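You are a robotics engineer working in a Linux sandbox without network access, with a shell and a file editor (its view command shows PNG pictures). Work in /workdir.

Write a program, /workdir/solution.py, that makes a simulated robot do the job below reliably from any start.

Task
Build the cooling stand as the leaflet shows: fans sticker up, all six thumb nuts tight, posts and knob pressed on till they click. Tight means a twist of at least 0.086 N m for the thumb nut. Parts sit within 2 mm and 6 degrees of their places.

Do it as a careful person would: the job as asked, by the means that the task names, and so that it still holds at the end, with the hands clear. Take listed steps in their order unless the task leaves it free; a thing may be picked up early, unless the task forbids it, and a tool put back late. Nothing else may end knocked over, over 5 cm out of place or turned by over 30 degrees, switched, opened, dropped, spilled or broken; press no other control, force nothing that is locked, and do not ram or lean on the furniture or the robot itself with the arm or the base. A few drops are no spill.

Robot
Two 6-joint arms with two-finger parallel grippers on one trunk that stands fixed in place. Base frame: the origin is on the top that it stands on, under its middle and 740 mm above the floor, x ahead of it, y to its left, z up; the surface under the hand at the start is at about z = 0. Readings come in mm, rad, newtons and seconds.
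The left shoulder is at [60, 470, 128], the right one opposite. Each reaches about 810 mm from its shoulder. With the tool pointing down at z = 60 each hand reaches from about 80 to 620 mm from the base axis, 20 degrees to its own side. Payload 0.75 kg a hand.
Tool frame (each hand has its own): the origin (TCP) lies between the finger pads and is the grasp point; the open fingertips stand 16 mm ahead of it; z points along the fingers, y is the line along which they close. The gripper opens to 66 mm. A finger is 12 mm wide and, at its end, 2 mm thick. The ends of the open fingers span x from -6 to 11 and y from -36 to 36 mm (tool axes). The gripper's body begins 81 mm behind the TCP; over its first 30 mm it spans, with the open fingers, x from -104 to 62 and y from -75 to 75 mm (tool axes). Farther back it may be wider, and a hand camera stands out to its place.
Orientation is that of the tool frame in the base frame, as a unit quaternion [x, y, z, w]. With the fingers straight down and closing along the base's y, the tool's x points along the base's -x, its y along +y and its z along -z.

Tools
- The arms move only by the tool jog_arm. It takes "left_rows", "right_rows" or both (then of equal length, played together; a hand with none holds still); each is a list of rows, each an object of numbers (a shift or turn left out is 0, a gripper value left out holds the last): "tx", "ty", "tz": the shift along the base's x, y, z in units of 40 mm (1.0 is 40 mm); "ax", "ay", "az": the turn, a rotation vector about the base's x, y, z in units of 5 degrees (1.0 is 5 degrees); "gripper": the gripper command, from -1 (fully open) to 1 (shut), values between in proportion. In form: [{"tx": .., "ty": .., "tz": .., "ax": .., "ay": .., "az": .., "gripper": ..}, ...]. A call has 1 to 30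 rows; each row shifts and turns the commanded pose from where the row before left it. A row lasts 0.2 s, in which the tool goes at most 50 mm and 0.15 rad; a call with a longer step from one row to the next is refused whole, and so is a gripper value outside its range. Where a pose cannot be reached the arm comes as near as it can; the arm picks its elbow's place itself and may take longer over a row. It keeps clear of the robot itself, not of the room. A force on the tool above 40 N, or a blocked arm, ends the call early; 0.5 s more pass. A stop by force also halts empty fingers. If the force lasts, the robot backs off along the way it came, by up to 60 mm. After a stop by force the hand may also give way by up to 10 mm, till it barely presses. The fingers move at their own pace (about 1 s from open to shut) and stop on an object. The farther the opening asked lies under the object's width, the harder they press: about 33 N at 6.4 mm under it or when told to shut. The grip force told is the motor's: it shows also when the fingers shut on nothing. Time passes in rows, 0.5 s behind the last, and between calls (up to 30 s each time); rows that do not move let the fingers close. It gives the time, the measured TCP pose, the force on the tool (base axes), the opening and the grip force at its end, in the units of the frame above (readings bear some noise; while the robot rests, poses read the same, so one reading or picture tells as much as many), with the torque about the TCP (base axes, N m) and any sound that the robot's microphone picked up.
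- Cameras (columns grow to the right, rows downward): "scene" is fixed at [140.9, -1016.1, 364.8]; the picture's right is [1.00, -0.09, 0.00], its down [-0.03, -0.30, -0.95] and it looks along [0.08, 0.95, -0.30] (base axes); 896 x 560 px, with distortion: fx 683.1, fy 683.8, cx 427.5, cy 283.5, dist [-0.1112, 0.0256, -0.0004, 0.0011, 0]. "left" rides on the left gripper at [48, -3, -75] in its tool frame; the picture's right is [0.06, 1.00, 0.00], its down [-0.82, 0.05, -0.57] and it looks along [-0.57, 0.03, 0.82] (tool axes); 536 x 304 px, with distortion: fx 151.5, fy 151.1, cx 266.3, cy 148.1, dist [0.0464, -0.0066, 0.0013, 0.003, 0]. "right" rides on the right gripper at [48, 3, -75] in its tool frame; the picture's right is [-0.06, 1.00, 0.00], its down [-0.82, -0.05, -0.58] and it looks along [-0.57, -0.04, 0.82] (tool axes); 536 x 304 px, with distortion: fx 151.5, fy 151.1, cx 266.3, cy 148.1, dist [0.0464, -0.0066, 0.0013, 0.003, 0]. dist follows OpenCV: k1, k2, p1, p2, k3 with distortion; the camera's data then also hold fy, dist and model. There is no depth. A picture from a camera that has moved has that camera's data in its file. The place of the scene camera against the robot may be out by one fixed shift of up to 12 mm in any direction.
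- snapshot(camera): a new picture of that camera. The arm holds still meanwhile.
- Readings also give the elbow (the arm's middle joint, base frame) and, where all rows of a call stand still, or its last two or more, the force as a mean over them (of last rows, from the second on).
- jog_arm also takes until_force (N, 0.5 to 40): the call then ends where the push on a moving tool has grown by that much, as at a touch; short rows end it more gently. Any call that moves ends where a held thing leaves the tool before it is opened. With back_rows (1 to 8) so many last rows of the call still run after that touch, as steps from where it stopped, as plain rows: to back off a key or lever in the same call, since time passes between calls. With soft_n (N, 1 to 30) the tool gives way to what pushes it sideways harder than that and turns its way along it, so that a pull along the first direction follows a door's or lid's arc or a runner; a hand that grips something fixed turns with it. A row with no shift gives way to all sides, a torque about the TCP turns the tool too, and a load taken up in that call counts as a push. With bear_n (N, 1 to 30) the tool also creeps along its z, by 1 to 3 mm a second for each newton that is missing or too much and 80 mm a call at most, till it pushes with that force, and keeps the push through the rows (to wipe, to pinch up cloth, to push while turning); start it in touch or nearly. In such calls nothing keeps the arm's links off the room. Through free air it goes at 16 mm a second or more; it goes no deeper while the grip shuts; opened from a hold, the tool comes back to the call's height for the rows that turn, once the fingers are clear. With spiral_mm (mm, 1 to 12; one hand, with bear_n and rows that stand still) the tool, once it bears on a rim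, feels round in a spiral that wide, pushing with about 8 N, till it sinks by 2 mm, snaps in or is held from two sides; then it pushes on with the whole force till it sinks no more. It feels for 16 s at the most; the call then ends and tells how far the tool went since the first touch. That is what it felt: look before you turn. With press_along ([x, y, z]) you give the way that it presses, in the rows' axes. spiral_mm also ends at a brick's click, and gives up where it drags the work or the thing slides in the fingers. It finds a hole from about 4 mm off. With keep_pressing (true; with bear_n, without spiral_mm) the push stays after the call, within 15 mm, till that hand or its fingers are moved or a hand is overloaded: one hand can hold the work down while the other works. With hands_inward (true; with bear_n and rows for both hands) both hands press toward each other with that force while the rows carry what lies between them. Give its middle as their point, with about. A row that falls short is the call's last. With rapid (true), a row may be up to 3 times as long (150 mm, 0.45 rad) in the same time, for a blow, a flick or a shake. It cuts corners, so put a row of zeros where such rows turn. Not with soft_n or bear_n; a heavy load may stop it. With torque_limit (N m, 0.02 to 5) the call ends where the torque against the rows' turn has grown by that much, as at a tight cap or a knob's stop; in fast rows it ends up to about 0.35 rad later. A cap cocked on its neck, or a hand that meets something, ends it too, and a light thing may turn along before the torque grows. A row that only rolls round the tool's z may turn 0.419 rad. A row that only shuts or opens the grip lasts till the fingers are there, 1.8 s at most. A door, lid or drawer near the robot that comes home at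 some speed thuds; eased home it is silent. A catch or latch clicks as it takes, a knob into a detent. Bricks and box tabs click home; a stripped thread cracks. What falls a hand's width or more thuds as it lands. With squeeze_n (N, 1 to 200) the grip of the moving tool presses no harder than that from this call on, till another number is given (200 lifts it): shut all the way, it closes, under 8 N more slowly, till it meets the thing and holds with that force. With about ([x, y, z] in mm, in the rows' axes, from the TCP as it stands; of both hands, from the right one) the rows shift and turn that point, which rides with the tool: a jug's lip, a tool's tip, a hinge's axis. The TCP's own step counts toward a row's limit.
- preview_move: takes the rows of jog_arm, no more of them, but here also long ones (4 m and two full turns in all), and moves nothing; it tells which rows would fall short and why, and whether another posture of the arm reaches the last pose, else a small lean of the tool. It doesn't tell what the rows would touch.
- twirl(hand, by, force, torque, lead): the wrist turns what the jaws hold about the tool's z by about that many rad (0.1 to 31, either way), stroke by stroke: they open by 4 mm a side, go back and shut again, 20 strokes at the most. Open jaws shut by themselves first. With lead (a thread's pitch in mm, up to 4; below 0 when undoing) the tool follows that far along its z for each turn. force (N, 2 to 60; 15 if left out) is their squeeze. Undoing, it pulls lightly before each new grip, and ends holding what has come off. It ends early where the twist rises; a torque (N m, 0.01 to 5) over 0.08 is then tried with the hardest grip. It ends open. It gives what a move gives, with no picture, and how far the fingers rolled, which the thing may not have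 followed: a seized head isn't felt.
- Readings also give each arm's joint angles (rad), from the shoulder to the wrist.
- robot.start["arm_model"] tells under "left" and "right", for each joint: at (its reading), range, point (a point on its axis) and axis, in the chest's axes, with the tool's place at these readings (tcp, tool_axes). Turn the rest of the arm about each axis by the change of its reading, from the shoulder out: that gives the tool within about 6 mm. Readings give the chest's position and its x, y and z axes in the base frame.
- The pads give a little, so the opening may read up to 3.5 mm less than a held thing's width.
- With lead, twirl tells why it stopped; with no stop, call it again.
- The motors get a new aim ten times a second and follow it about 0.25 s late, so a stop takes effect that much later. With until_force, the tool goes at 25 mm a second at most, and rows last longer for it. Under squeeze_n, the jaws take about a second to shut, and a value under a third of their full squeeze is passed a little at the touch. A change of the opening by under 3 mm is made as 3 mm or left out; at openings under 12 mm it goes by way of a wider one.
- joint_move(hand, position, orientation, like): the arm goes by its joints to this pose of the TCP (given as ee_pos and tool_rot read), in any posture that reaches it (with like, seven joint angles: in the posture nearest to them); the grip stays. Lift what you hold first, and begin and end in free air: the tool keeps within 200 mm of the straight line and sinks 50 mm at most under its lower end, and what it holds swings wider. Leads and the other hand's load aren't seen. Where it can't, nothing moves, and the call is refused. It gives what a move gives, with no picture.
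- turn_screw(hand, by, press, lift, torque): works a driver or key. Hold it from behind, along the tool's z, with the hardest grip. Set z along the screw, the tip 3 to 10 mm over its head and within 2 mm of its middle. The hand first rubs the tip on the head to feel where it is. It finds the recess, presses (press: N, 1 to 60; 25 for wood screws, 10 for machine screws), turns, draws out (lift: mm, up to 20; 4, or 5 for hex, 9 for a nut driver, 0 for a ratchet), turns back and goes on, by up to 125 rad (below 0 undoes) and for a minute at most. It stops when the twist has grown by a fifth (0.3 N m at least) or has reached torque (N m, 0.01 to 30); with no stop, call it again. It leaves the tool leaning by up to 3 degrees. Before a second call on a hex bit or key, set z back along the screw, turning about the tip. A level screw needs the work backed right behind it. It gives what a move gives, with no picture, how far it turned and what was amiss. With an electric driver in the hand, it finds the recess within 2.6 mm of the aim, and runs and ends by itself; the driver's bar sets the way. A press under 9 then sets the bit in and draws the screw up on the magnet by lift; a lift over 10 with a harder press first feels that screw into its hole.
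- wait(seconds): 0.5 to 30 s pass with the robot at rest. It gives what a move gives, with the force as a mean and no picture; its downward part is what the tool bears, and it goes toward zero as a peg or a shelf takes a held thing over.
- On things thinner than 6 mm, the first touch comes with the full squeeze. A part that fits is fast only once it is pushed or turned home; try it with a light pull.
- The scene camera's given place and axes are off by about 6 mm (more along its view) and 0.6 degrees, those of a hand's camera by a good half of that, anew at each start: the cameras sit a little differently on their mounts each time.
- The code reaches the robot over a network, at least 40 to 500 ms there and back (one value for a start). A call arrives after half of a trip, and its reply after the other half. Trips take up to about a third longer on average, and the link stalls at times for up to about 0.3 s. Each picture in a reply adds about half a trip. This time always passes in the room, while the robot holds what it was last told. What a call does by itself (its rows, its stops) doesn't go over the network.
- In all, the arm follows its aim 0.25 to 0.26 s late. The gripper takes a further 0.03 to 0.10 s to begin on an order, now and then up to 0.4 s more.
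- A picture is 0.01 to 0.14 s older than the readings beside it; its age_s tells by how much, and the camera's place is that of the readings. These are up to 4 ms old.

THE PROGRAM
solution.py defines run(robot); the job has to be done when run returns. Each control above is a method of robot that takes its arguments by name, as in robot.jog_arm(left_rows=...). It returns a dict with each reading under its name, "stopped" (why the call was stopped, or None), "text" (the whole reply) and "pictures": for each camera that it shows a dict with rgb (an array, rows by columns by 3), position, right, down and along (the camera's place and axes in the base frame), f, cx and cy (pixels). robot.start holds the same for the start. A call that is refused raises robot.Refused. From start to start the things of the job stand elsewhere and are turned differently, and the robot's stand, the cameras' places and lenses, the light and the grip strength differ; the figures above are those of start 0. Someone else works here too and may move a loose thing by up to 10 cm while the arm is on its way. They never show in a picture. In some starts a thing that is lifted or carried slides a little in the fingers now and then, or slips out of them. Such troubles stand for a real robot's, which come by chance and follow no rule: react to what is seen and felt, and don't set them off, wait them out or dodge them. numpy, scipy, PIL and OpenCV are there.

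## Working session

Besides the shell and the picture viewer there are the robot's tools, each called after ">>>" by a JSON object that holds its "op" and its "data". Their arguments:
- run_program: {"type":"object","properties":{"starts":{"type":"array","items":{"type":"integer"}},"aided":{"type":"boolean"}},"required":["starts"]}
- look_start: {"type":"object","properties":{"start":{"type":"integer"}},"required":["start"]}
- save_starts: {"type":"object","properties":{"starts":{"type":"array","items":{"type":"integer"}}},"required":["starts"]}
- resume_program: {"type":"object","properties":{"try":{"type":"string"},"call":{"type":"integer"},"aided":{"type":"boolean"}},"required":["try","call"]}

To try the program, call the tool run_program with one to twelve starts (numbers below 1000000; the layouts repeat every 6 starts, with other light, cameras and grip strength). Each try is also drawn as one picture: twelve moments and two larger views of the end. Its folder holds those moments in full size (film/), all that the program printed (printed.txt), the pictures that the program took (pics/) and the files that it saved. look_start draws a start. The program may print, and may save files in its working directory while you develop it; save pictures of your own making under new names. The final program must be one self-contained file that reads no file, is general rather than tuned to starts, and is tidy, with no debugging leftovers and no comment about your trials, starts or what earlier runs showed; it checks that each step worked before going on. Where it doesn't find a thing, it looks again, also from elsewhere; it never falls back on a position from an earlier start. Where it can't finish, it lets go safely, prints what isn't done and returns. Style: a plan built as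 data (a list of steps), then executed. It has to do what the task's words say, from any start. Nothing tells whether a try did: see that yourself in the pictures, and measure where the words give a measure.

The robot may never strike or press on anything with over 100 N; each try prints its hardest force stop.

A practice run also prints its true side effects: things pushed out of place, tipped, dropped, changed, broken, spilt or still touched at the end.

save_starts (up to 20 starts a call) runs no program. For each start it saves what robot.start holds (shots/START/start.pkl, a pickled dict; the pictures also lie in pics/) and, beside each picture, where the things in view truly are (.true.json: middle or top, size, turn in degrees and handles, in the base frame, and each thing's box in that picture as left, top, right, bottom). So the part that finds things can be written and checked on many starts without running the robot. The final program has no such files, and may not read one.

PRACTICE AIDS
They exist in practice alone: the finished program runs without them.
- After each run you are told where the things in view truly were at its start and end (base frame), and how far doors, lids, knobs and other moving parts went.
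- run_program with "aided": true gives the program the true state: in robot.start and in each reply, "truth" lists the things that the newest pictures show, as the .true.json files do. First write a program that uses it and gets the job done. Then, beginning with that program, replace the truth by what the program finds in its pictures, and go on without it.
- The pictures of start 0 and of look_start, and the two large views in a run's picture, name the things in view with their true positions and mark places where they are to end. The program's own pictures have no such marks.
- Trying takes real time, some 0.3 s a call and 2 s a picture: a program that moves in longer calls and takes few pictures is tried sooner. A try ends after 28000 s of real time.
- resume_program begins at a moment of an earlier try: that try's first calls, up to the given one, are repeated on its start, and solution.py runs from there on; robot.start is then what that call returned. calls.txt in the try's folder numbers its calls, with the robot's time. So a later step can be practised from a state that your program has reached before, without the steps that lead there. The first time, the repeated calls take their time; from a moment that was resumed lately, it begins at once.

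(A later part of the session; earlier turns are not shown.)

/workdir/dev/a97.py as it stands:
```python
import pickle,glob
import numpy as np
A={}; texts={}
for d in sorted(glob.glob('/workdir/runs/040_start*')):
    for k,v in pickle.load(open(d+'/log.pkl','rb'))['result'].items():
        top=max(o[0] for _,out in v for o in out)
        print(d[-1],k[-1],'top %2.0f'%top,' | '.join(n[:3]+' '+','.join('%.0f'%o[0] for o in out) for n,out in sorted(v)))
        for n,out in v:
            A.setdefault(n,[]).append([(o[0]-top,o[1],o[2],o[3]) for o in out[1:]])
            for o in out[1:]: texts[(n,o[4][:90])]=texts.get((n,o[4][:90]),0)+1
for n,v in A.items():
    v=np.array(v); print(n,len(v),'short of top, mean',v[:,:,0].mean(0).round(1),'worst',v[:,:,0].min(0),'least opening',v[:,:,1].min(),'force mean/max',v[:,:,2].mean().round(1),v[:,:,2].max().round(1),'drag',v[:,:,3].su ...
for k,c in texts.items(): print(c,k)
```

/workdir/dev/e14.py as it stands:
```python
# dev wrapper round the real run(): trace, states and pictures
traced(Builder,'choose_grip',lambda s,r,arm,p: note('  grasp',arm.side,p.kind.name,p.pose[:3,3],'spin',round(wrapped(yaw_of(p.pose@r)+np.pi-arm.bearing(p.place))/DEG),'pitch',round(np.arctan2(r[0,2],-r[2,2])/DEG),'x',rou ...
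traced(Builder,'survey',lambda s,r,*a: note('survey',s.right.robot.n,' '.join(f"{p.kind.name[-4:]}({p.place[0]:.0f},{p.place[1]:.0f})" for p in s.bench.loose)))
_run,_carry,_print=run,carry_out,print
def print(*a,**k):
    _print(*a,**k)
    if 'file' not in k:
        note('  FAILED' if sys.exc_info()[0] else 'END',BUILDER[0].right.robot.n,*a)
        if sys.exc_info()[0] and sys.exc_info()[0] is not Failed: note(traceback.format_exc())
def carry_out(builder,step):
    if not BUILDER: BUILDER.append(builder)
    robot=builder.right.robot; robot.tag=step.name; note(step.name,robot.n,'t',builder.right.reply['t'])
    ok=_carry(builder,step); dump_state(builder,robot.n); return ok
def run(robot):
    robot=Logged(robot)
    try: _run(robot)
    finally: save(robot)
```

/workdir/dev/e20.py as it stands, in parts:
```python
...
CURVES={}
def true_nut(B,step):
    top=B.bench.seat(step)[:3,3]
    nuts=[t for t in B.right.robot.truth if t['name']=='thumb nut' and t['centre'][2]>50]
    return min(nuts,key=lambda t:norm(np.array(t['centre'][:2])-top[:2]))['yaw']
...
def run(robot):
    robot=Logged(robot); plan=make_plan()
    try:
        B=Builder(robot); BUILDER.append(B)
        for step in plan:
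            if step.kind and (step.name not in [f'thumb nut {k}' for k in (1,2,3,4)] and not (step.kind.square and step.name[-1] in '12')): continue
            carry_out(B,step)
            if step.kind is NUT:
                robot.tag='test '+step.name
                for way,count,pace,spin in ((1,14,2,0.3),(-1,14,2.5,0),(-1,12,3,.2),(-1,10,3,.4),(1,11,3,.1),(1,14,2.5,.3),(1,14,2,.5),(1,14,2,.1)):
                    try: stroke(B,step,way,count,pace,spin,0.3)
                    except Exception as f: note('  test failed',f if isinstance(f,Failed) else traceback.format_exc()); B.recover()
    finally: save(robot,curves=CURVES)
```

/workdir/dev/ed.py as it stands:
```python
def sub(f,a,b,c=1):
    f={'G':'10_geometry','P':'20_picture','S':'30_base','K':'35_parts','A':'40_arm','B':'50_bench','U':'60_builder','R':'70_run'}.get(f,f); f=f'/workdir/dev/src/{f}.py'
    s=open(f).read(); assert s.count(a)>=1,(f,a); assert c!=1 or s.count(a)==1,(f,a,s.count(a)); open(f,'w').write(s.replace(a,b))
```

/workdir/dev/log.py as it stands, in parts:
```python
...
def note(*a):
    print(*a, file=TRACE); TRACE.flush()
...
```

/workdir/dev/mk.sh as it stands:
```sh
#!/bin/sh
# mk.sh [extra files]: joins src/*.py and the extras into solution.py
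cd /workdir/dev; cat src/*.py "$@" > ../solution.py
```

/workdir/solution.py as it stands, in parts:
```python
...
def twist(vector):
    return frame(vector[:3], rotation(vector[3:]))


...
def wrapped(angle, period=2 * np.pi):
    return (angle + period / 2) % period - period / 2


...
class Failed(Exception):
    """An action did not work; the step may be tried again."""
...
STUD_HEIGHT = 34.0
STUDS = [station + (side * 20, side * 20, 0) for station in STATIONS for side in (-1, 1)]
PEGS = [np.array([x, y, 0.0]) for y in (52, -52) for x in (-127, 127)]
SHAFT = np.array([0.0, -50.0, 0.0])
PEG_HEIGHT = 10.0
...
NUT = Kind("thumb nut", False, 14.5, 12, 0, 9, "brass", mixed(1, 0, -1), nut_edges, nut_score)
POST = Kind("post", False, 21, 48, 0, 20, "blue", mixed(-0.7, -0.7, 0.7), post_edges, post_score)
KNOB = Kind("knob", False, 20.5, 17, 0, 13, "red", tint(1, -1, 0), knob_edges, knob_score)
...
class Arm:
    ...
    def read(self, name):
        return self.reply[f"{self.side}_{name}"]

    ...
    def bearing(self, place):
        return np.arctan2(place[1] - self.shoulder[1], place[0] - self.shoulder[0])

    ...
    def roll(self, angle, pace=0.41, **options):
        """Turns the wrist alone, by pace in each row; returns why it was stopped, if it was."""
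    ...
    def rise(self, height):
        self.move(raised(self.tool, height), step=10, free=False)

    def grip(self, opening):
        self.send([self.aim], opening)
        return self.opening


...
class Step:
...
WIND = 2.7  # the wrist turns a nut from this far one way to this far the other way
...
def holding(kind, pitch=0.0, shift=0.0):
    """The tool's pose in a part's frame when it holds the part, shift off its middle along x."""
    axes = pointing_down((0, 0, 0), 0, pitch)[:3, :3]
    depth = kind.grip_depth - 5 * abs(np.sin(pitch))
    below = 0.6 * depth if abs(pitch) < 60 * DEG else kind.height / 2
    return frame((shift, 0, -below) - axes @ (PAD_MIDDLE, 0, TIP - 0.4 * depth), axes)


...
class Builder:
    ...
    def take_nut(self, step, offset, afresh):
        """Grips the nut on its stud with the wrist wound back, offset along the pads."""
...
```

```bash
cd /workdir/dev; python3 - <<'E'
from ed import sub
sub('U','''    for kind, fasten, places, floor, pin, play in ((NUT, "screw_down", STUDS, top, STUD_HEIGHT, 4),
                                                   (POST, "press_home", PEGS, 0, PEG_HEIGHT, 8.5),
                                                   (KNOB, "press_home", [SHAFT], 0, PEG_HEIGHT, 8.5)):
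        plan += [Step(f"{kind.name} {number}", ("put_on", fasten, "check"), kind,
''','''    for kind, fasten, places, floor, pin, play in ((NUT, ("screw_down", "pull_tight"), STUDS, top, STUD_HEIGHT, 4),
                                                   (POST, ("press_home",), PEGS, 0, PEG_HEIGHT, 8.5),
                                                   (KNOB, ("press_home",), [SHAFT], 0, PEG_HEIGHT, 8.5)):
        plan += [Step(f"{kind.name} {number}", ("put_on", *fasten, "check"), kind,
''')
sub('U','def take_nut(self, step, offset, afresh):','def take_nut(self, step, offset, afresh, wind=WIND):')
sub('U','arm.bearing(top) + WIND) @ holding(NUT)','arm.bearing(top) + wind) @ holding(NUT)')
sub('U','arm.roll(-WIND - arm.q[5])','arm.roll(-wind - arm.q[5])')
sub('U','slowly till it is tight."""','slowly till it stands the twist."""')
sub('U','NUT_TWIST = 0.13  # N m, well over the least that counts as tight','NUT_TWIST = 0.13  # N m, over the least that counts as tight')
sub('U','''    def press_home(self, step):
''','''    def pull_tight(self, step):
        """Adds brisk strokes in which the pads slide over the knurls, as the wrist tells a twist only roughly."""
        arm = self.right
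        for stroke in range(2):
            self.take_nut(step, 2.0, stroke == 0, WIND - 0.17 * (stroke + 1))
            arm.roll(0.8)
            note('   brisk', arm.robot.n, arm.opening, arm.read('wrist_force'), arm.sounds)
            arm.grip(NUT.width + 10)
        arm.rise(20)
        if "crack" in arm.sounds:
            raise Failed("the thread has stripped")

    def press_home(self, step):
''')
E
python3 mkf.py; diff final_037.py ../solution.py; cp ../solution.py final_042.py
# seat curve again, with a finer walk over the ramp
sed -e 's/for way,count,pace,spin in (.*):$/for way,count,pace,spin in ((-1,0,0,0),(-1,14,2.5,0),(-1,12,3,.2),(-1,10,3,.4),(1,11,3,.1),(1,14,2.5,.3),(1,14,2,.5),(1,14,2,.1)):/' e20.py > e22.py
python3 - <<'E'
s=open('/workdir/dev/e22.py').read()
s=s.replace("                    try: stroke(B,step,way,count,pace,spin,0.3)\n","""                    try:
                        stroke(B,step,way,count,pace,spin,0.4)
                        if not count:
                            for k in range(4):
                                if wrapped(true_nut(B,step)-CURVES[step.name][0][1][0,4],360)>10: break
                                B.take_nut(step,0.5,k==0,1.8-0.2*k); B.right.roll(-0.3,0.31); B.right.grip(NUT.width+10)
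                            B.right.rise(20)
""")
open('/workdir/dev/e22.py','w').write(s)
E
./mk.sh log.py e14.py e22.py; python3 -c "import ast;ast.parse(open('../solution.py').read())"; tail -22 e22.py
```

```text
1864 lines; long:
unused ['run']
undefined []
1286,1289c1286,1289
<     for kind, fasten, places, floor, pin, play in ((NUT, "screw_down", STUDS, top, STUD_HEIGHT, 4),
<                                                    (POST, "press_home", PEGS, 0, PEG_HEIGHT, 8.5),
<                                                    (KNOB, "press_home", [SHAFT], 0, PEG_HEIGHT, 8.5)):
<         plan += [Step(f"{kind.name} {number}", ("put_on", fasten, "check"), kind,
---
>     for kind, fasten, places, floor, pin, play in ((NUT, ("screw_down", "pull_tight"), STUDS, top, STUD_HEIGHT, 4),
>                                                    (POST, ("press_home",), PEGS, 0, PEG_HEIGHT, 8.5),
>                                                    (KNOB, ("press_home",), [SHAFT], 0, PEG_HEIGHT, 8.5)):
>         plan += [Step(f"{kind.name} {number}", ("put_on", *fasten, "check"), kind,
1309c1309
< NUT_TWIST = 0.13  # N m, well over the least that counts as tight
---
> NUT_TWIST = 0.13  # N m, over the least that counts as tight
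1722c1722
<     def take_nut(self, step, offset, afresh):
---
>     def take_nut(self, step, offset, afresh, wind=WIND):
1728c1728
<             return level(*top, arm.bearing(top) + WIND) @ holding(NUT) @ frame((PAD_MIDDLE - offset, 0, 0))
---
>             return level(*top, arm.bearing(top) + wind) @ holding(NUT) @ frame((PAD_MIDDLE - offset, 0, 0))
1736c1736
<             arm.roll(-WIND - arm.q[5])
---
>             arm.roll(-wind - arm.q[5])
1743c1743
<         """Turns the nut down in long strokes, and once it bears, slowly till it is tight."""
---
>         """Turns the nut down in long strokes, and once it bears, slowly till it stands the twist."""
1757a1758,1768
> 
>     def pull_tight(self, step):
>         """Adds brisk strokes in which the pads slide over the knurls, as the wrist tells a twist only roughly."""
>         arm = self.right
>         for stroke in range(2):
>             self.take_nut(step, 2.0, stroke == 0, WIND - 0.17 * (stroke + 1))
>             arm.roll(0.8)
>             arm.grip(NUT.width + 10)
>         arm.rise(20)
>         if "crack" in arm.sounds:
>             raise Failed("the thread has stripped")
        if np.mean([abs(x[3]) for x in rows[-3:]])>most or not NUT.fills(arm.opening) or arm.reply['stopped']: break
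    arm.grip(NUT.width+10); arm.rise(20)
    CURVES.setdefault(step.name,[]).append((way,np.array(rows)))
def run(robot):
    robot=Logged(robot); plan=make_plan()
    try:
        B=Builder(robot); BUILDER.append(B)
        for step in plan:
            if step.kind and (step.name not in [f'thumb nut {k}' for k in (1,2,3,4)] and not (step.kind.square and step.name[-1] in '12')): continue
            carry_out(B,step)
            if step.kind is NUT:
                robot.tag='test '+step.name
                for way,count,pace,spin in ((-1,0,0,0),(-1,14,2.5,0),(-1,12,3,.2),(-1,10,3,.4),(1,11,3,.1),(1,14,2.5,.3),(1,14,2,.5),(1,14,2,.1)):
                    try:
                        stroke(B,step,way,count,pace,spin,0.4)
                        if not count:
                            for k in range(4):
                                if wrapped(true_nut(B,step)-CURVES[step.name][0][1][0,4],360)>10: break
                                B.take_nut(step,0.5,k==0,1.8-0.2*k); B.right.roll(-0.3,0.31); B.right.grip(NUT.width+10)
                            B.right.rise(20)
                    except Exception as f: note('  test failed',f if isinstance(f,Failed) else traceback.format_exc()); B.recover()
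    finally: save(robot,curves=CURVES)
```

>>> {"op": "run_program", "data": {"starts": [76,85,87,5,2,0], "aided": true}}

```text
start 76: the program ran to its end; ended at 2626 s after 1582 calls; force stops 0; side effects: none; picture: runs/041_start76/film.png
truly, at the start (base frame, mm): cooling stand base middle [248.0, -216.0, 31.0], turned -105.0 degrees; dust filter middle [151.0, 81.0, 4.0], turned -91.0 degrees; white fan middle [202.0, -13.0, 8.0], turned -84.0 degrees; finger guard middle [222.0, -420.0, 11.0], turned -94.0 degrees; dust filter middle [297.0, 93.0, 4.0], turned -77.0 degrees; white fan middle [279.0, 3.0, 8.0], turned -103.0 degrees; finger guard middle [304.0, -425.0, 11.0], turned -94.0 degrees; dust filter middle [435.0, 99.0, 4.0], turned -89.0 degrees; white fan middle [412.0, 1.0, 8.0], turned -78.0 degrees; finger guard middle [386.0, -431.0, 11.0], turned -94.0 degrees; thumb nut middle [434.0, -220.0, 6.0], turned 65.0 degrees; thumb nut middle [386.0, -138.0, 6.0], turned 104.0 degrees; thumb nut middle [388.0, -203.0, 6.0], turned 91.0 degrees; thumb nut middle [422.0, -281.0, 6.0], turned 82.0 degrees; thumb nut middle [386.0, -289.0, 6.0], turned 92.0 degrees; thumb nut middle [419.0, -331.0, 6.0], turned 111.0 degrees
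truly, at the end (base frame, mm): cooling stand base middle [246.0, -217.0, 31.0], turned -105.0 degrees; dust filter middle [280.0, -148.0, 32.0], turned -105.0 degrees; white fan middle [260.0, -221.0, 43.0], turned -106.0 degrees; finger guard middle [222.0, -420.0, 11.0], turned -94.0 degrees; dust filter middle [260.0, -221.0, 32.0], turned -15.0 degrees; white fan middle [280.0, -149.0, 43.0], turned -15.0 degrees; finger guard middle [280.0, -149.0, 52.0], turned -15.0 degrees; dust filter middle [435.0, 99.0, 4.0], turned -89.0 degrees; white fan middle [412.0, 1.0, 8.0], turned -78.0 degrees; finger guard middle [260.0, -221.0, 52.0], turned -15.0 degrees; thumb nut middle [294.0, -173.0, 60.0], turned 50.0 degrees; thumb nut middle [246.0, -196.0, 60.0], turned 111.0 degrees; thumb nut middle [274.0, -245.0, 60.0], turned 25.0 degrees; thumb nut middle [422.0, -281.0, 6.0], turned 82.0 degrees; thumb nut middle [266.0, -124.0, 60.0], turned 62.0 degrees; thumb nut middle [419.0, -331.0, 6.0], turned 111.0 degrees

start 85: the program ran to its end; ended at 2773 s after 1684 calls; force stops 0; side effects: none; picture: runs/041_start85/film.png
truly, at the start (base frame, mm): cooling stand base middle [258.0, -204.0, 31.0], turned -87.0 degrees; dust filter middle [95.0, -29.0, 4.0], turned -55.0 degrees; white fan middle [179.0, -5.0, 8.0], turned -99.0 degrees; finger guard middle [269.0, -416.0, 11.0], turned -96.0 degrees; dust filter middle [212.0, 108.0, 4.0], turned -75.0 degrees; white fan middle [256.0, -3.0, 8.0], turned -76.0 degrees; finger guard middle [351.0, -425.0, 11.0], turned -96.0 degrees; dust filter middle [308.0, 114.0, 4.0], turned -89.0 degrees; white fan middle [414.0, -20.0, 8.0], turned -74.0 degrees; finger guard middle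 [432.0, -434.0, 11.0], turned -96.0 degrees; thumb nut middle [312.0, 1.0, 6.0], turned 90.0 degrees; thumb nut middle [434.0, -184.0, 6.0], turned 111.0 degrees; thumb nut middle [367.0, -115.0, 6.0], turned 115.0 degrees; thumb nut middle [431.0, -243.0, 6.0], turned 63.0 degrees; thumb nut middle [377.0, -239.0, 6.0], turned 102.0 degrees; thumb nut middle [393.0, -282.0, 6.0], turned 78.0 degrees
truly, at the end (base frame, mm): cooling stand base middle [258.0, -204.0, 31.0], turned -87.0 degrees; dust filter middle [268.0, -129.0, 32.0], turned 3.0 degrees; white fan middle [272.0, -204.0, 43.0], turned -87.0 degrees; finger guard middle [268.0, -129.0, 52.0], turned 3.0 degrees; dust filter middle [212.0, 108.0, 4.0], turned -75.0 degrees; white fan middle [256.0, -3.0, 8.0], turned -76.0 degrees; finger guard middle [121.0, -247.0, 2.0], turned -13.0 degrees; dust filter middle [273.0, -203.0, 32.0], turned 3.0 degrees; white fan middle [269.0, -128.0, 43.0], turned 3.0 degrees; finger guard middle [272.0, -204.0, 52.0], turned 3.0 degrees; thumb nut middle [312.0, 1.0, 6.0], turned 90.0 degrees; thumb nut middle [434.0, -184.0, 6.0], turned 111.0 degrees; thumb nut middle [247.0, -109.0, 60.0], turned 63.0 degrees; thumb nut middle [294.0, -222.0, 60.0], turned 28.0 degrees; thumb nut middle [252.0, -184.0, 60.0], turned 73.0 degrees; thumb nut middle [290.0, -147.0, 60.0], turned 72.0 degrees
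dust filter 2: the dust filter is not where it was
finger guard 1: the right arm stopped: stopped in row 17 (right hand): the held thing left the tool; the commanded pose is now the measured one

start 87: the program ran to its end; ended at 2786 s after 1575 calls; force stops 0; side effects: none; picture: runs/041_start87/film.png
truly, at the start (base frame, mm): cooling stand base middle [241.0, -199.0, 31.0], turned -90.0 degrees; dust filter middle [115.0, -49.0, 4.0], turned -105.0 degrees; white fan middle [110.0, -134.0, 8.0], turned -82.0 degrees; finger guard middle [179.0, -389.0, 11.0], turned -95.0 degrees; dust filter middle [203.0, 118.0, 4.0], turned -91.0 degrees; white fan middle [275.0, 5.0, 8.0], turned -96.0 degrees; finger guard middle [260.0, -395.0, 11.0], turned -95.0 degrees; dust filter middle [472.0, 73.0, 4.0], turned -76.0 degrees; white fan middle [387.0, -6.0, 8.0], turned -94.0 degrees; finger guard middle [342.0, -402.0, 11.0], turned -95.0 degrees; thumb nut middle [403.0, -89.0, 6.0], turned 92.0 degrees; thumb nut middle [345.0, -140.0, 6.0], turned 78.0 degrees; thumb nut middle [352.0, -187.0, 6.0], turned 97.0 degrees; thumb nut middle [347.0, -268.0, 6.0], turned 122.0 degrees; thumb nut middle [415.0, -300.0, 6.0], turned 104.0 degrees; thumb nut middle [395.0, -208.0, 6.0], turned 99.0 degrees
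truly, at the end (base frame, mm): cooling stand base middle [240.0, -200.0, 31.0], turned -90.0 degrees; dust filter middle [255.0, -126.0, 32.0], turned 0.0 degrees; white fan middle [255.0, -126.0, 43.0], turned -91.0 degrees; finger guard middle [179.0, -389.0, 11.0], turned -95.0 degrees; dust filter middle [254.0, -200.0, 32.0], turned 180.0 degrees; white fan middle [254.0, -201.0, 43.0], turned -91.0 degrees; finger guard middle [254.0, -201.0, 52.0], turned -1.0 degrees; dust filter middle [472.0, 73.0, 4.0], turned -76.0 degrees; white fan middle [387.0, -6.0, 8.0], turned -94.0 degrees; finger guard middle [255.0, -126.0, 52.0], turned -1.0 degrees; thumb nut middle [235.0, -105.0, 60.0], turned 28.0 degrees; thumb nut middle [345.0, -140.0, 6.0], turned 78.0 degrees; thumb nut middle [235.0, -180.0, 60.0], turned 74.0 degrees; thumb nut middle [275.0, -221.0, 60.0], turned 83.0 degrees; thumb nut middle [415.0, -300.0, 6.0], turned 104.0 degrees; thumb nut middle [275.0, -146.0, 60.0], turned 52.0 degrees

start 5: the program ran to its end; ended at 2978 s after 1682 calls; force stops 0; side effects: none; picture: runs/041_start5/film.png
truly, at the start (base frame, mm): cooling stand base middle [224.0, -209.0, 31.0], turned -68.0 degrees; dust filter middle [226.0, 123.0, 4.0], turned -82.0 degrees; white fan middle [145.0, 2.0, 8.0], turned -95.0 degrees; finger guard middle [261.0, -418.0, 11.0], turned -90.0 degrees; dust filter middle [296.0, 97.0, 4.0], turned -87.0 degrees; white fan middle [313.0, -8.0, 8.0], turned -90.0 degrees; finger guard middle [343.0, -418.0, 11.0], turned -90.0 degrees; dust filter middle [382.0, 123.0, 4.0], turned -77.0 degrees; white fan middle [429.0, 4.0, 8.0], turned -90.0 degrees; finger guard middle [425.0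, -418.0, 11.0], turned -90.0 degrees; thumb nut middle [400.0, -47.0, 6.0], turned 59.0 degrees; thumb nut middle [425.0, -213.0, 6.0], turned 72.0 degrees; thumb nut middle [377.0, -118.0, 6.0], turned 103.0 degrees; thumb nut middle [371.0, -240.0, 6.0], turned 125.0 degrees; thumb nut middle [402.0, -284.0, 6.0], turned 84.0 degrees; thumb nut middle [427.0, -353.0, 6.0], turned 55.0 degrees
truly, at the end (base frame, mm): cooling stand base middle [219.0, -213.0, 31.0], turned -67.0 degrees; dust filter middle [233.0, -207.0, 32.0], turned -157.0 degrees; white fan middle [204.0, -138.0, 43.0], turned -157.0 degrees; finger guard middle [261.0, -418.0, 11.0], turned -90.0 degrees; dust filter middle [205.0, -138.0, 32.0], turned 113.0 degrees; white fan middle [233.0, -208.0, 43.0], turned -158.0 degrees; finger guard middle [204.0, -138.0, 52.0], turned -68.0 degrees; dust filter middle [382.0, 123.0, 4.0], turned -77.0 degrees; white fan middle [429.0, 4.0, 8.0], turned -90.0 degrees; finger guard middle [233.0, -208.0, 52.0], turned -68.0 degrees; thumb nut middle [259.0, -218.0, 60.0], turned -4.0 degrees; thumb nut middle [425.0, -213.0, 6.0], turned 72.0 degrees; thumb nut middle [207.0, -196.0, 60.0], turned 124.0 degrees; thumb nut middle [178.0, -127.0, 60.0], turned 135.0 degrees; thumb nut middle [230.0, -148.0, 60.0], turned 117.0 degrees; thumb nut middle [427.0, -353.0, 6.0], turned 55.0 degrees
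thumb nut 1: the thumb nut does not go over its pin

start 2: the program ran to its end; ended at 2544 s after 1605 calls; force stops 0; side effects: none; picture: runs/041_start2/film.png
truly, at the start (base frame, mm): cooling stand base middle [224.0, -214.0, 31.0], turned -114.0 degrees; dust filter middle [226.0, 117.0, 4.0], turned -113.0 degrees; white fan middle [169.0, -1.0, 8.0], turned -70.0 degrees; finger guard middle [251.0, -436.0, 11.0], turned -89.0 degrees; dust filter middle [306.0, 90.0, 4.0], turned -90.0 degrees; white fan middle [280.0, -3.0, 8.0], turned -110.0 degrees; finger guard middle [333.0, -435.0, 11.0], turned -89.0 degrees; dust filter middle [398.0, 94.0, 4.0], turned -67.0 degrees; white fan middle [402.0, 0.0, 8.0], turned -80.0 degrees; finger guard middle [415.0, -433.0, 11.0], turned -89.0 degrees; thumb nut middle [435.0, -149.0, 6.0], turned 110.0 degrees; thumb nut middle [452.0, -238.0, 6.0], turned 88.0 degrees; thumb nut middle [390.0, -130.0, 6.0], turned 100.0 degrees; thumb nut middle [406.0, -192.0, 6.0], turned 102.0 degrees; thumb nut middle [403.0, -256.0, 6.0], turned 105.0 degrees; thumb nut middle [409.0, -315.0, 6.0], turned 128.0 degrees
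truly, at the end (base frame, mm): cooling stand base middle [222.0, -217.0, 31.0], turned -114.0 degrees; dust filter middle [266.0, -155.0, 32.0], turned 66.0 degrees; white fan middle [236.0, -224.0, 43.0], turned -114.0 degrees; finger guard middle [235.0, -223.0, 52.0], turned -24.0 degrees; dust filter middle [236.0, -223.0, 32.0], turned -114.0 degrees; white fan middle [266.0, -155.0, 43.0], turned -114.0 degrees; finger guard middle [265.0, -155.0, 52.0], turned -24.0 degrees; dust filter middle [398.0, 94.0, 4.0], turned -67.0 degrees; white fan middle [402.0, 0.0, 8.0], turned -80.0 degrees; finger guard middle [415.0, -433.0, 11.0], turned -89.0 degrees; thumb nut middle [435.0, -149.0, 6.0], turned 110.0 degrees; thumb nut middle [452.0, -238.0, 6.0], turned 88.0 degrees; thumb nut middle [256.0, -128.0, 60.0], turned 85.0 degrees; thumb nut middle [276.0, -181.0, 60.0], turned 83.0 degrees; thumb nut middle [226.0, -197.0, 60.0], turned 110.0 degrees; thumb nut middle [246.0, -250.0, 60.0], turned 48.0 degrees

start 0: the program ran to its end; ended at 2561 s after 1650 calls; force stops 0; side effects: none; picture: runs/041_start0/film.png
truly, at the start (base frame, mm): cooling stand base middle [274.0, -206.0, 31.0], turned -85.0 degrees; dust filter middle [198.0, 60.0, 4.0], turned -81.0 degrees; white fan middle [104.0, -21.0, 8.0], turned -71.0 degrees; finger guard middle [268.0, -420.0, 11.0], turned -84.0 degrees; dust filter middle [309.0, 107.0, 4.0], turned -69.0 degrees; white fan middle [280.0, 4.0, 8.0], turned -89.0 degrees; finger guard middle [349.0, -411.0, 11.0], turned -84.0 degrees; dust filter middle [406.0, 96.0, 4.0], turned -80.0 degrees; white fan middle [421.0, -31.0, 8.0], turned -92.0 degrees; finger guard middle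 [431.0, -402.0, 11.0], turned -84.0 degrees; thumb nut middle [419.0, -179.0, 6.0], turned 127.0 degrees; thumb nut middle [399.0, -93.0, 6.0], turned 96.0 degrees; thumb nut middle [384.0, -168.0, 6.0], turned 99.0 degrees; thumb nut middle [405.0, -246.0, 6.0], turned 80.0 degrees; thumb nut middle [447.0, -247.0, 6.0], turned 80.0 degrees; thumb nut middle [422.0, -313.0, 6.0], turned 66.0 degrees
truly, at the end (base frame, mm): cooling stand base middle [270.0, -208.0, 31.0], turned -84.0 degrees; dust filter middle [277.0, -132.0, 32.0], turned 6.0 degrees; white fan middle [104.0, -21.0, 8.0], turned -71.0 degrees; finger guard middle [284.0, -207.0, 52.0], turned -84.0 degrees; dust filter middle [285.0, -207.0, 32.0], turned -174.0 degrees; white fan middle [277.0, -132.0, 43.0], turned -84.0 degrees; finger guard middle [277.0, -133.0, 52.0], turned 6.0 degrees; dust filter middle [406.0, 96.0, 4.0], turned -80.0 degrees; white fan middle [285.0, -207.0, 43.0], turned -174.0 degrees; finger guard middle [431.0, -402.0, 11.0], turned -84.0 degrees; thumb nut middle [307.0, -224.0, 60.0], turned 99.0 degrees; thumb nut middle [255.0, -114.0, 60.0], turned 83.0 degrees; thumb nut middle [263.0, -189.0, 60.0], turned 116.0 degrees; thumb nut middle [299.0, -150.0, 60.0], turned 40.0 degrees; thumb nut middle [447.0, -247.0, 6.0], turned 80.0 degrees; thumb nut middle [422.0, -313.0, 6.0], turned 66.0 degrees
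```

```bash
cd /workdir && cp dev/final_042.py solution.py && wc -l solution.py && ls && cat dev/a93.py && cat dev/a96.py
```

```text
1863 solution.py
dev
pics
runs
shots
solution.py
start0
v
import pickle,glob,sys
import numpy as np, cv2
def w(a,p=360): return (a+p/2)%p-p/2
C={}
for d in sorted(glob.glob('/workdir/runs/039_start*')):
    for k,v in pickle.load(open(d+'/log.pkl','rb'))['curves'].items(): C[d[-1]+'-'+k[-1]]=v
pickle.dump(C,open('curves.pkl','wb'))
A=np.vstack([r for v in C.values() for _,r in v])
p=np.polyfit(A[:,2],A[:,3],1); print('moment against aim-q',p,'resid',np.std(A[:,3]-np.polyval(p,A[:,2])))
W,H=320,190; S=np.full((6*H,4*W,3),255,np.uint8)
for i,(k,v) in enumerate(C.items()):
    x0,y0=W*(i%4),H*(i//4); ref=v[0][1][0,4]
    def P(a,t): return (int(x0+(a+110)*W/150),int(y0+H/2-t*H/0.7))
    for t in(-.2,-.1,0,.1,.2,.3): cv2.line(S,P(-108,t),P(38,t),(0,0,0) if t==0 else (215,215,215))
    for a in range(-100,40,20): cv2.line(S,P(a,-.33),P(a,.33),(0,0,0) if a==0 else (215,215,215))
    for j,(way,r) in enumerate(v):
        col=(0,0,255) if j==0 else (255,0,0) if way<0 else (0,140,0)
        pts=[P(w(ref-a),-p[0]*e) for a,e in zip(r[:,4],r[:,2])]
        cv2.polylines(S,[np.array(pts)],False,col,1,cv2.LINE_AA)
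    cv2.putText(S,k,(x0+6,y0+16),0,.5,(0,0,0))
cv2.imwrite('/workdir/v/a.png',S)
import pickle,sys
import numpy as np
from scipy.optimize import least_squares
def w(a,p=360): return (a+p/2)%p-p/2
C=pickle.load(open('curves.pkl','rb')); D=[]; names=list(C); tops=[]
for n,(k,v) in enumerate(C.items()):
    ref=v[0][1][0,4]; tops.append(max(w(ref-r[:,4]).max() for _,r in v))
    for j,(way,r) in enumerate(v):
        a=w(ref-r[:,4]); wr=r[:,1]
        for i in range(2,len(r)):
            if way*(a[i]-a[i-2])>=0.6*abs(wr[i]-wr[i-2]) and way*(a[i]-a[i-1])>=1: D.append((n,int(k[0]),a[i],way,-r[i,3]))
D=np.array(D); N=len(names); n=D[:,0].astype(int); s=D[:,1].astype(int)
def model(x):
    k,back,f,b,t0=x[0]/1000,x[1],x[2:8],x[8:8+N],x[8+N:]
    z=D[:,2]-t0[n]; ramp=k*np.logaddexp(0,z/1.5)*1.5
    return b[n]+D[:,3]*(f[s]+ramp*np.where(D[:,3]>0,1,back))
x=least_squares(lambda x:np.r_[(model(x)-D[:,4])/0.045,x[8:8+N]/0.03],np.r_[4,1,[.05]*6,[0]*N,[-28]*N])
cov=np.linalg.inv(x.jac.T@x.jac); sd=np.sqrt(np.diag(cov)); x=x.x
print('slope mNm/deg %.2f +-%.2f back ratio %.2f'%(x[0],sd[0],x[1]),'friction',x[2:8].round(3),'resid',np.std(model(x)-D[:,4]).round(3))
t0=x[8+N:]; L=-t0*x[0]/1000; F=(np.array(tops)-t0)*x[0]/1000
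for i in range(0,N,4): print(names[i][0],'left',L[i:i+4].round(3),'farthest',F[i:i+4].round(3),'+-',(sd[8+N+i:8+N+i+4]*x[0]/1000).round(3))
print('left',L.mean().round(3),L.std().round(3),'farthest',F.mean().round(3),F.std().round(3))
```

```bash
cd /workdir/dev && ls -d ../runs/041_start* && sed -e "s/039_start/041_start/" -e "s/for d in sorted(glob.glob(\(.*\))):/for ix,d in enumerate(sorted(glob.glob(\1))):/" -e "s/C\[d\[-1\]+/C[str(ix)+/" a93.py > a97.py && python3 a97.py && python3 a96.py
```

```text
../runs/041_start0
../runs/041_start2
../runs/041_start5
../runs/041_start76
../runs/041_start85
../runs/041_start87
moment against aim-q [-9.00411252 -0.02001547] resid 0.05370509984425611
slope mNm/deg 4.26 +-0.23 back ratio 0.81 friction [0.057 0.04  0.06  0.044 0.049 0.047] resid 0.044
0 left [0.165 0.185 0.163 0.213] farthest [0.165 0.185 0.163 0.213] +- [0.011 0.011 0.012 0.011]
1 left [0.195 0.183 0.166 0.18 ] farthest [0.195 0.192 0.166 0.18 ] +- [0.011 0.011 0.012 0.012]
2 left [0.137 0.187 0.135 0.136] farthest [0.137 0.187 0.135 0.136] +- [0.015 0.011 0.012 0.017]
3 left [0.175 0.162 0.167 0.195] farthest [0.175 0.162 0.167 0.195] +- [0.012 0.012 0.012 0.012]
4 left [0.173 0.133 0.105 0.181] farthest [0.173 0.133 0.105 0.181] +- [0.011 0.017 0.019 0.012]
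5 left [0.126 0.186 0.178 0.199] farthest [0.126 0.186 0.178 0.199] +- [0.013 0.011 0.011 0.011]
left 0.168 0.026 farthest 0.168 0.026
```

View /workdir/v/a.png

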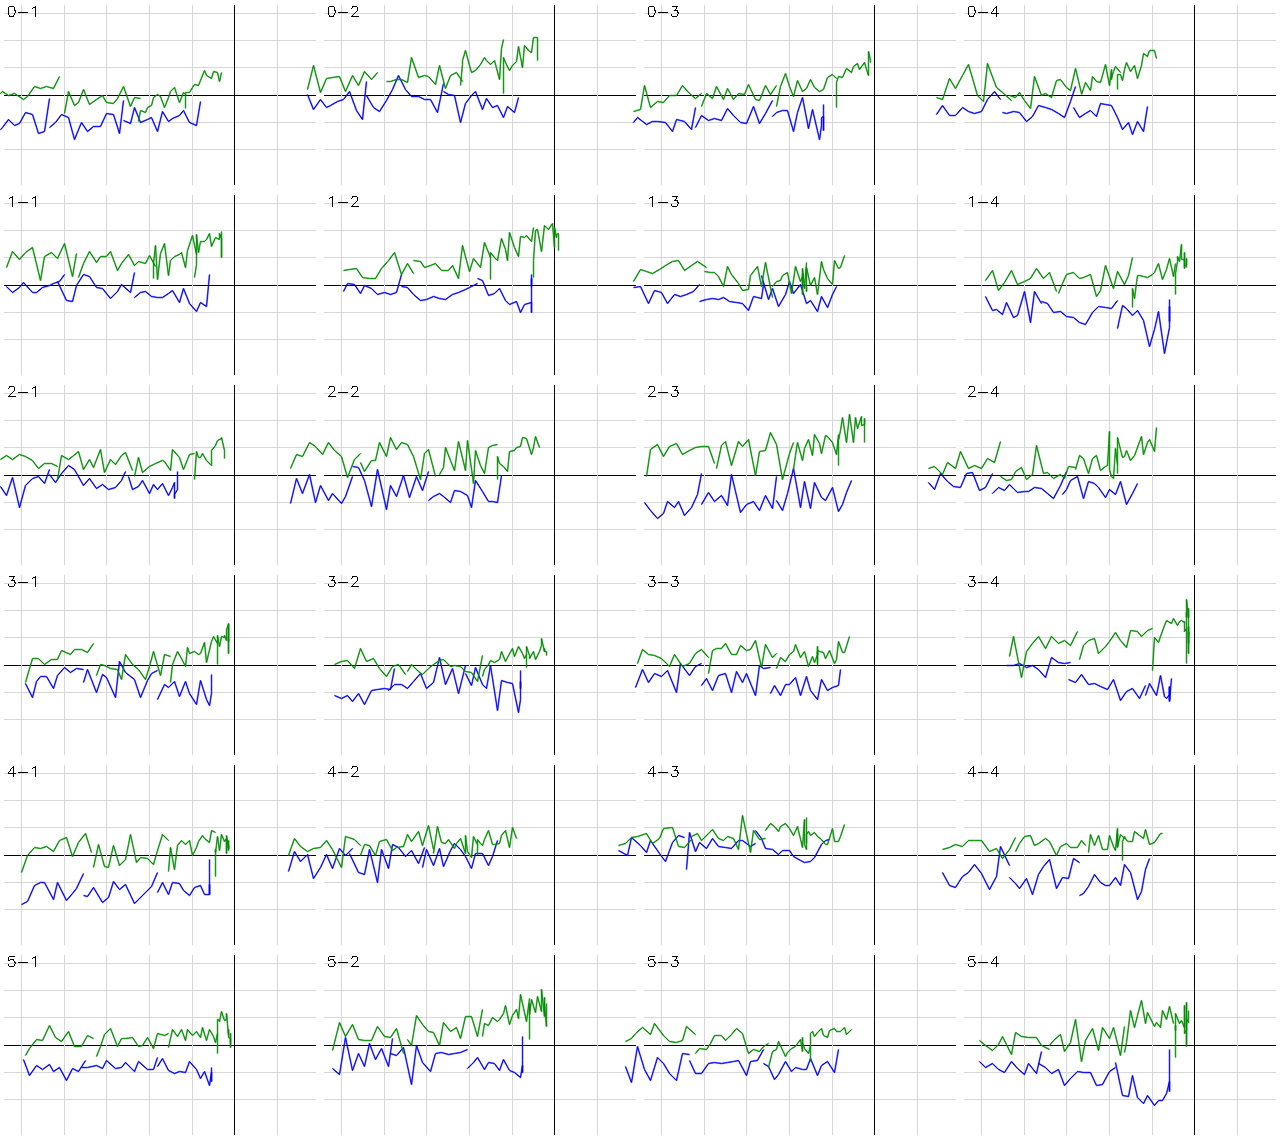

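```bash
cd /workdir && ls runs/041_start85 && cat runs/041_start85/printed.txt | cut -c1-200 | head -70; cmp solution.py dev/final_042.py && echo same; python3 -m pyflakes solution.py 2>&1 | head
```

```text
calls.txt
film
film.png
log.pkl
pics
printed.txt
solution.py
states
trace.txt
dust filter 2: the dust filter is not where it was
finger guard 1: the right arm stopped: stopped in row 17 (right hand): the held thing left the tool; the commanded pose is now the measured one
same
python3.13: No module named pyflakes
```

```bash
cd /workdir
sed -n 1,140p solution.py
```

```text
"""Builds the cooling stand: filters, fans, guards, thumb nuts, posts and the knob.

Each arm first calibrates itself on the stand's base, seen by its hand camera.  Every part is
then found and measured on the table, measured again in the fingers, brought over its stud or
peg as seen in one picture with the base, and checked once it is on.
Lengths are in mm and angles in rad.  The world frame is level, with the table at z = 0.
"""
import copy
import itertools
from dataclasses import dataclass

import cv2
import numpy as np
from scipy.spatial.transform import Rotation

# ---------------------------------------------------------------------------- geometry

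UP = np.array([0.0, 0.0, 1.0])
DEG = np.pi / 180
norm = np.linalg.norm


def rotation(vector):
    return cv2.Rodrigues(np.asarray(vector, float))[0]


def rotation_vector(matrix):
    return Rotation.from_matrix(matrix).as_rotvec()


def frame(position=(0, 0, 0), axes=None):
    pose = np.eye(4)
    pose[:3, 3] = position
    if axes is not None:
        pose[:3, :3] = axes
    return pose


def level(x, y, z, yaw=0.0):
    return frame((x, y, z), rotation(UP * yaw))


def yaw_of(pose):
    return np.arctan2(pose[1, 0], pose[0, 0])


def inverse(pose):
    return frame(-pose[:3, :3].T @ pose[:3, 3], pose[:3, :3].T)


def apply(pose, points):
    return np.asarray(points, float) @ pose[:3, :3].T + pose[:3, 3]


def twist(vector):
    return frame(vector[:3], rotation(vector[3:]))


def untwist(pose):
    return np.r_[pose[:3, 3], rotation_vector(pose[:3, :3])]


def raised(pose, height):
    return frame(UP * height) @ pose


def pointing_down(position, yaw=0.0, pitch=0.0, roll=0.0):
    """A tool pose whose camera faces along yaw; pitch swings the fingers that way."""
    axes = rotation(UP * yaw) @ rotation((0, -pitch, 0)) @ rotation((roll, 0, 0))
    return frame(position, axes @ np.diag([-1.0, 1.0, -1.0]))


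def wrapped(angle, period=2 * np.pi):
    return (angle + period / 2) % period - period / 2


def heading(angle):
    return np.stack([np.cos(angle), np.sin(angle), np.zeros_like(angle)], -1)


class Failed(Exception):
    """An action did not work; the step may be tried again."""


# ---------------------------------------------------------------------------- pictures

# Corners of the finger and of its carriage on the +y side of the shut gripper (tool frame).
FINGER = [(8, 0, 16), (-3, 0, 16), (8, 3, 16), (-20, 0, -62), (17, 0, -58), (13, 19, -22),
          (17, 42, -50), (-8, 42, -50)]
CARRIAGE = [(13, 19, -22), (15, 55, -30), (19, 80, -44), (10, 120, -62), (-8, 0, -62)]


class Picture:
    """A hand camera's picture, with the camera's pose in the world and what hides its view."""

    def __init__(self, data, pose, white=(1, 1, 1)):
        self.rgb = np.asarray(data["rgb"], np.float32) / np.float32(white)
        self.gray = self.rgb.mean(2)
        self.focal = np.array([data["f"], data.get("fy", data["f"])])
        self.centre = np.array([data["cx"], data["cy"]])
        self.distortion = np.array(data.get("dist", np.zeros(5)), float)
        self.pose = pose
        self.clear = np.ones(self.gray.shape, np.uint8)

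    def project(self, points):
        local = apply(inverse(self.pose), points)
        aside = norm(local[..., :2], axis=-1)
        depth = np.maximum(local[..., 2], aside / 2.35 + 1e-6)  # the lens model holds only this far out
        x, y = local[..., 0] / depth, local[..., 1] / depth
        k1, k2, p1, p2, k3 = self.distortion
        r2 = x * x + y * y
        gain = 1 + r2 * (k1 + r2 * (k2 + r2 * k3))
        bent = np.stack([x * gain + 2 * p1 * x * y + p2 * (r2 + 2 * x * x),
                         y * gain + 2 * p2 * x * y + p1 * (r2 + 2 * y * y)], -1)
        beyond = depth / np.maximum(local[..., 2], depth / 20)
        return bent * beyond[..., None] * self.focal + self.centre

    def hide(self, corners, margin=3):
        """Marks the view of the convex body with these corners as blocked."""
        if apply(inverse(self.pose), corners)[:, 2].min() < 0:
            return
        hull = cv2.convexHull(np.round(self.project(corners)).astype(np.int32))
        cv2.fillConvexPoly(self.clear, hull, 0)
        cv2.polylines(self.clear, [hull], True, 0, 2 * margin + 1)

    def without(self, bodies, margin=2):
        """A copy of the picture in which these bodies are hidden."""
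        picture = copy.copy(self)
        picture.clear = self.clear.copy()
        for corners in bodies:
            picture.hide(corners, margin)
        return picture

    def relative_to(self, pose):
        """A copy of the picture for which the frame at pose is the world."""
        picture = copy.copy(self)
        picture.pose = inverse(pose) @ self.pose
        return picture

    def hide_fingers(self, tool, opening, margin):
```

```bash
cd /workdir && grep -n -i -E "guard|left the tool|survey|found" runs/041_start85/trace.txt | cut -c1-220 | head -70
```

```text
4:survey 79 post(259,-514) post(212,-519) uard(424,-438) post(442,-521) uard(343,-429) uard(262,-419) post(190,-441)  nut(371,-243)  nut(362,-119)  nut(387,-285)  nut(428,-188)  nut(425,-247) knob(445,-115) fan(175,-8) l
97:finger guard 1 309 t 490.5
98:  grasp right finger guard [ 343.21 -428.59   11.84] spin -15 pitch 0 x 2
100:  grasp right finger guard [ 343.23 -428.41   11.94] spin -15 pitch 0 x 2
106:  FAILED 323 finger guard 1: the right arm stopped: stopped in row 17 (right hand): the held thing left the tool; the commanded pose is now the measured one
111:  grasp right finger guard [ 283.62 -259.28   30.13] spin 52 pitch 0 x -18
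113:  grasp right finger guard [ 283.7  -259.17   30.42] spin 53 pitch 0 x -18
121:  grasp right finger guard [ 262.02 -418.9    11.97] spin -21 pitch 0 x 2
123:  grasp right finger guard [ 262.   -418.65   11.97] spin -21 pitch 0 x 2
137:finger guard 2 382 t 628.9
138:  grasp right finger guard [ 425.36 -438.29   11.15] spin -12 pitch 8 x 2
140:  grasp right finger guard [ 424.8  -438.17   11.73] spin -12 pitch 8 x 2
```

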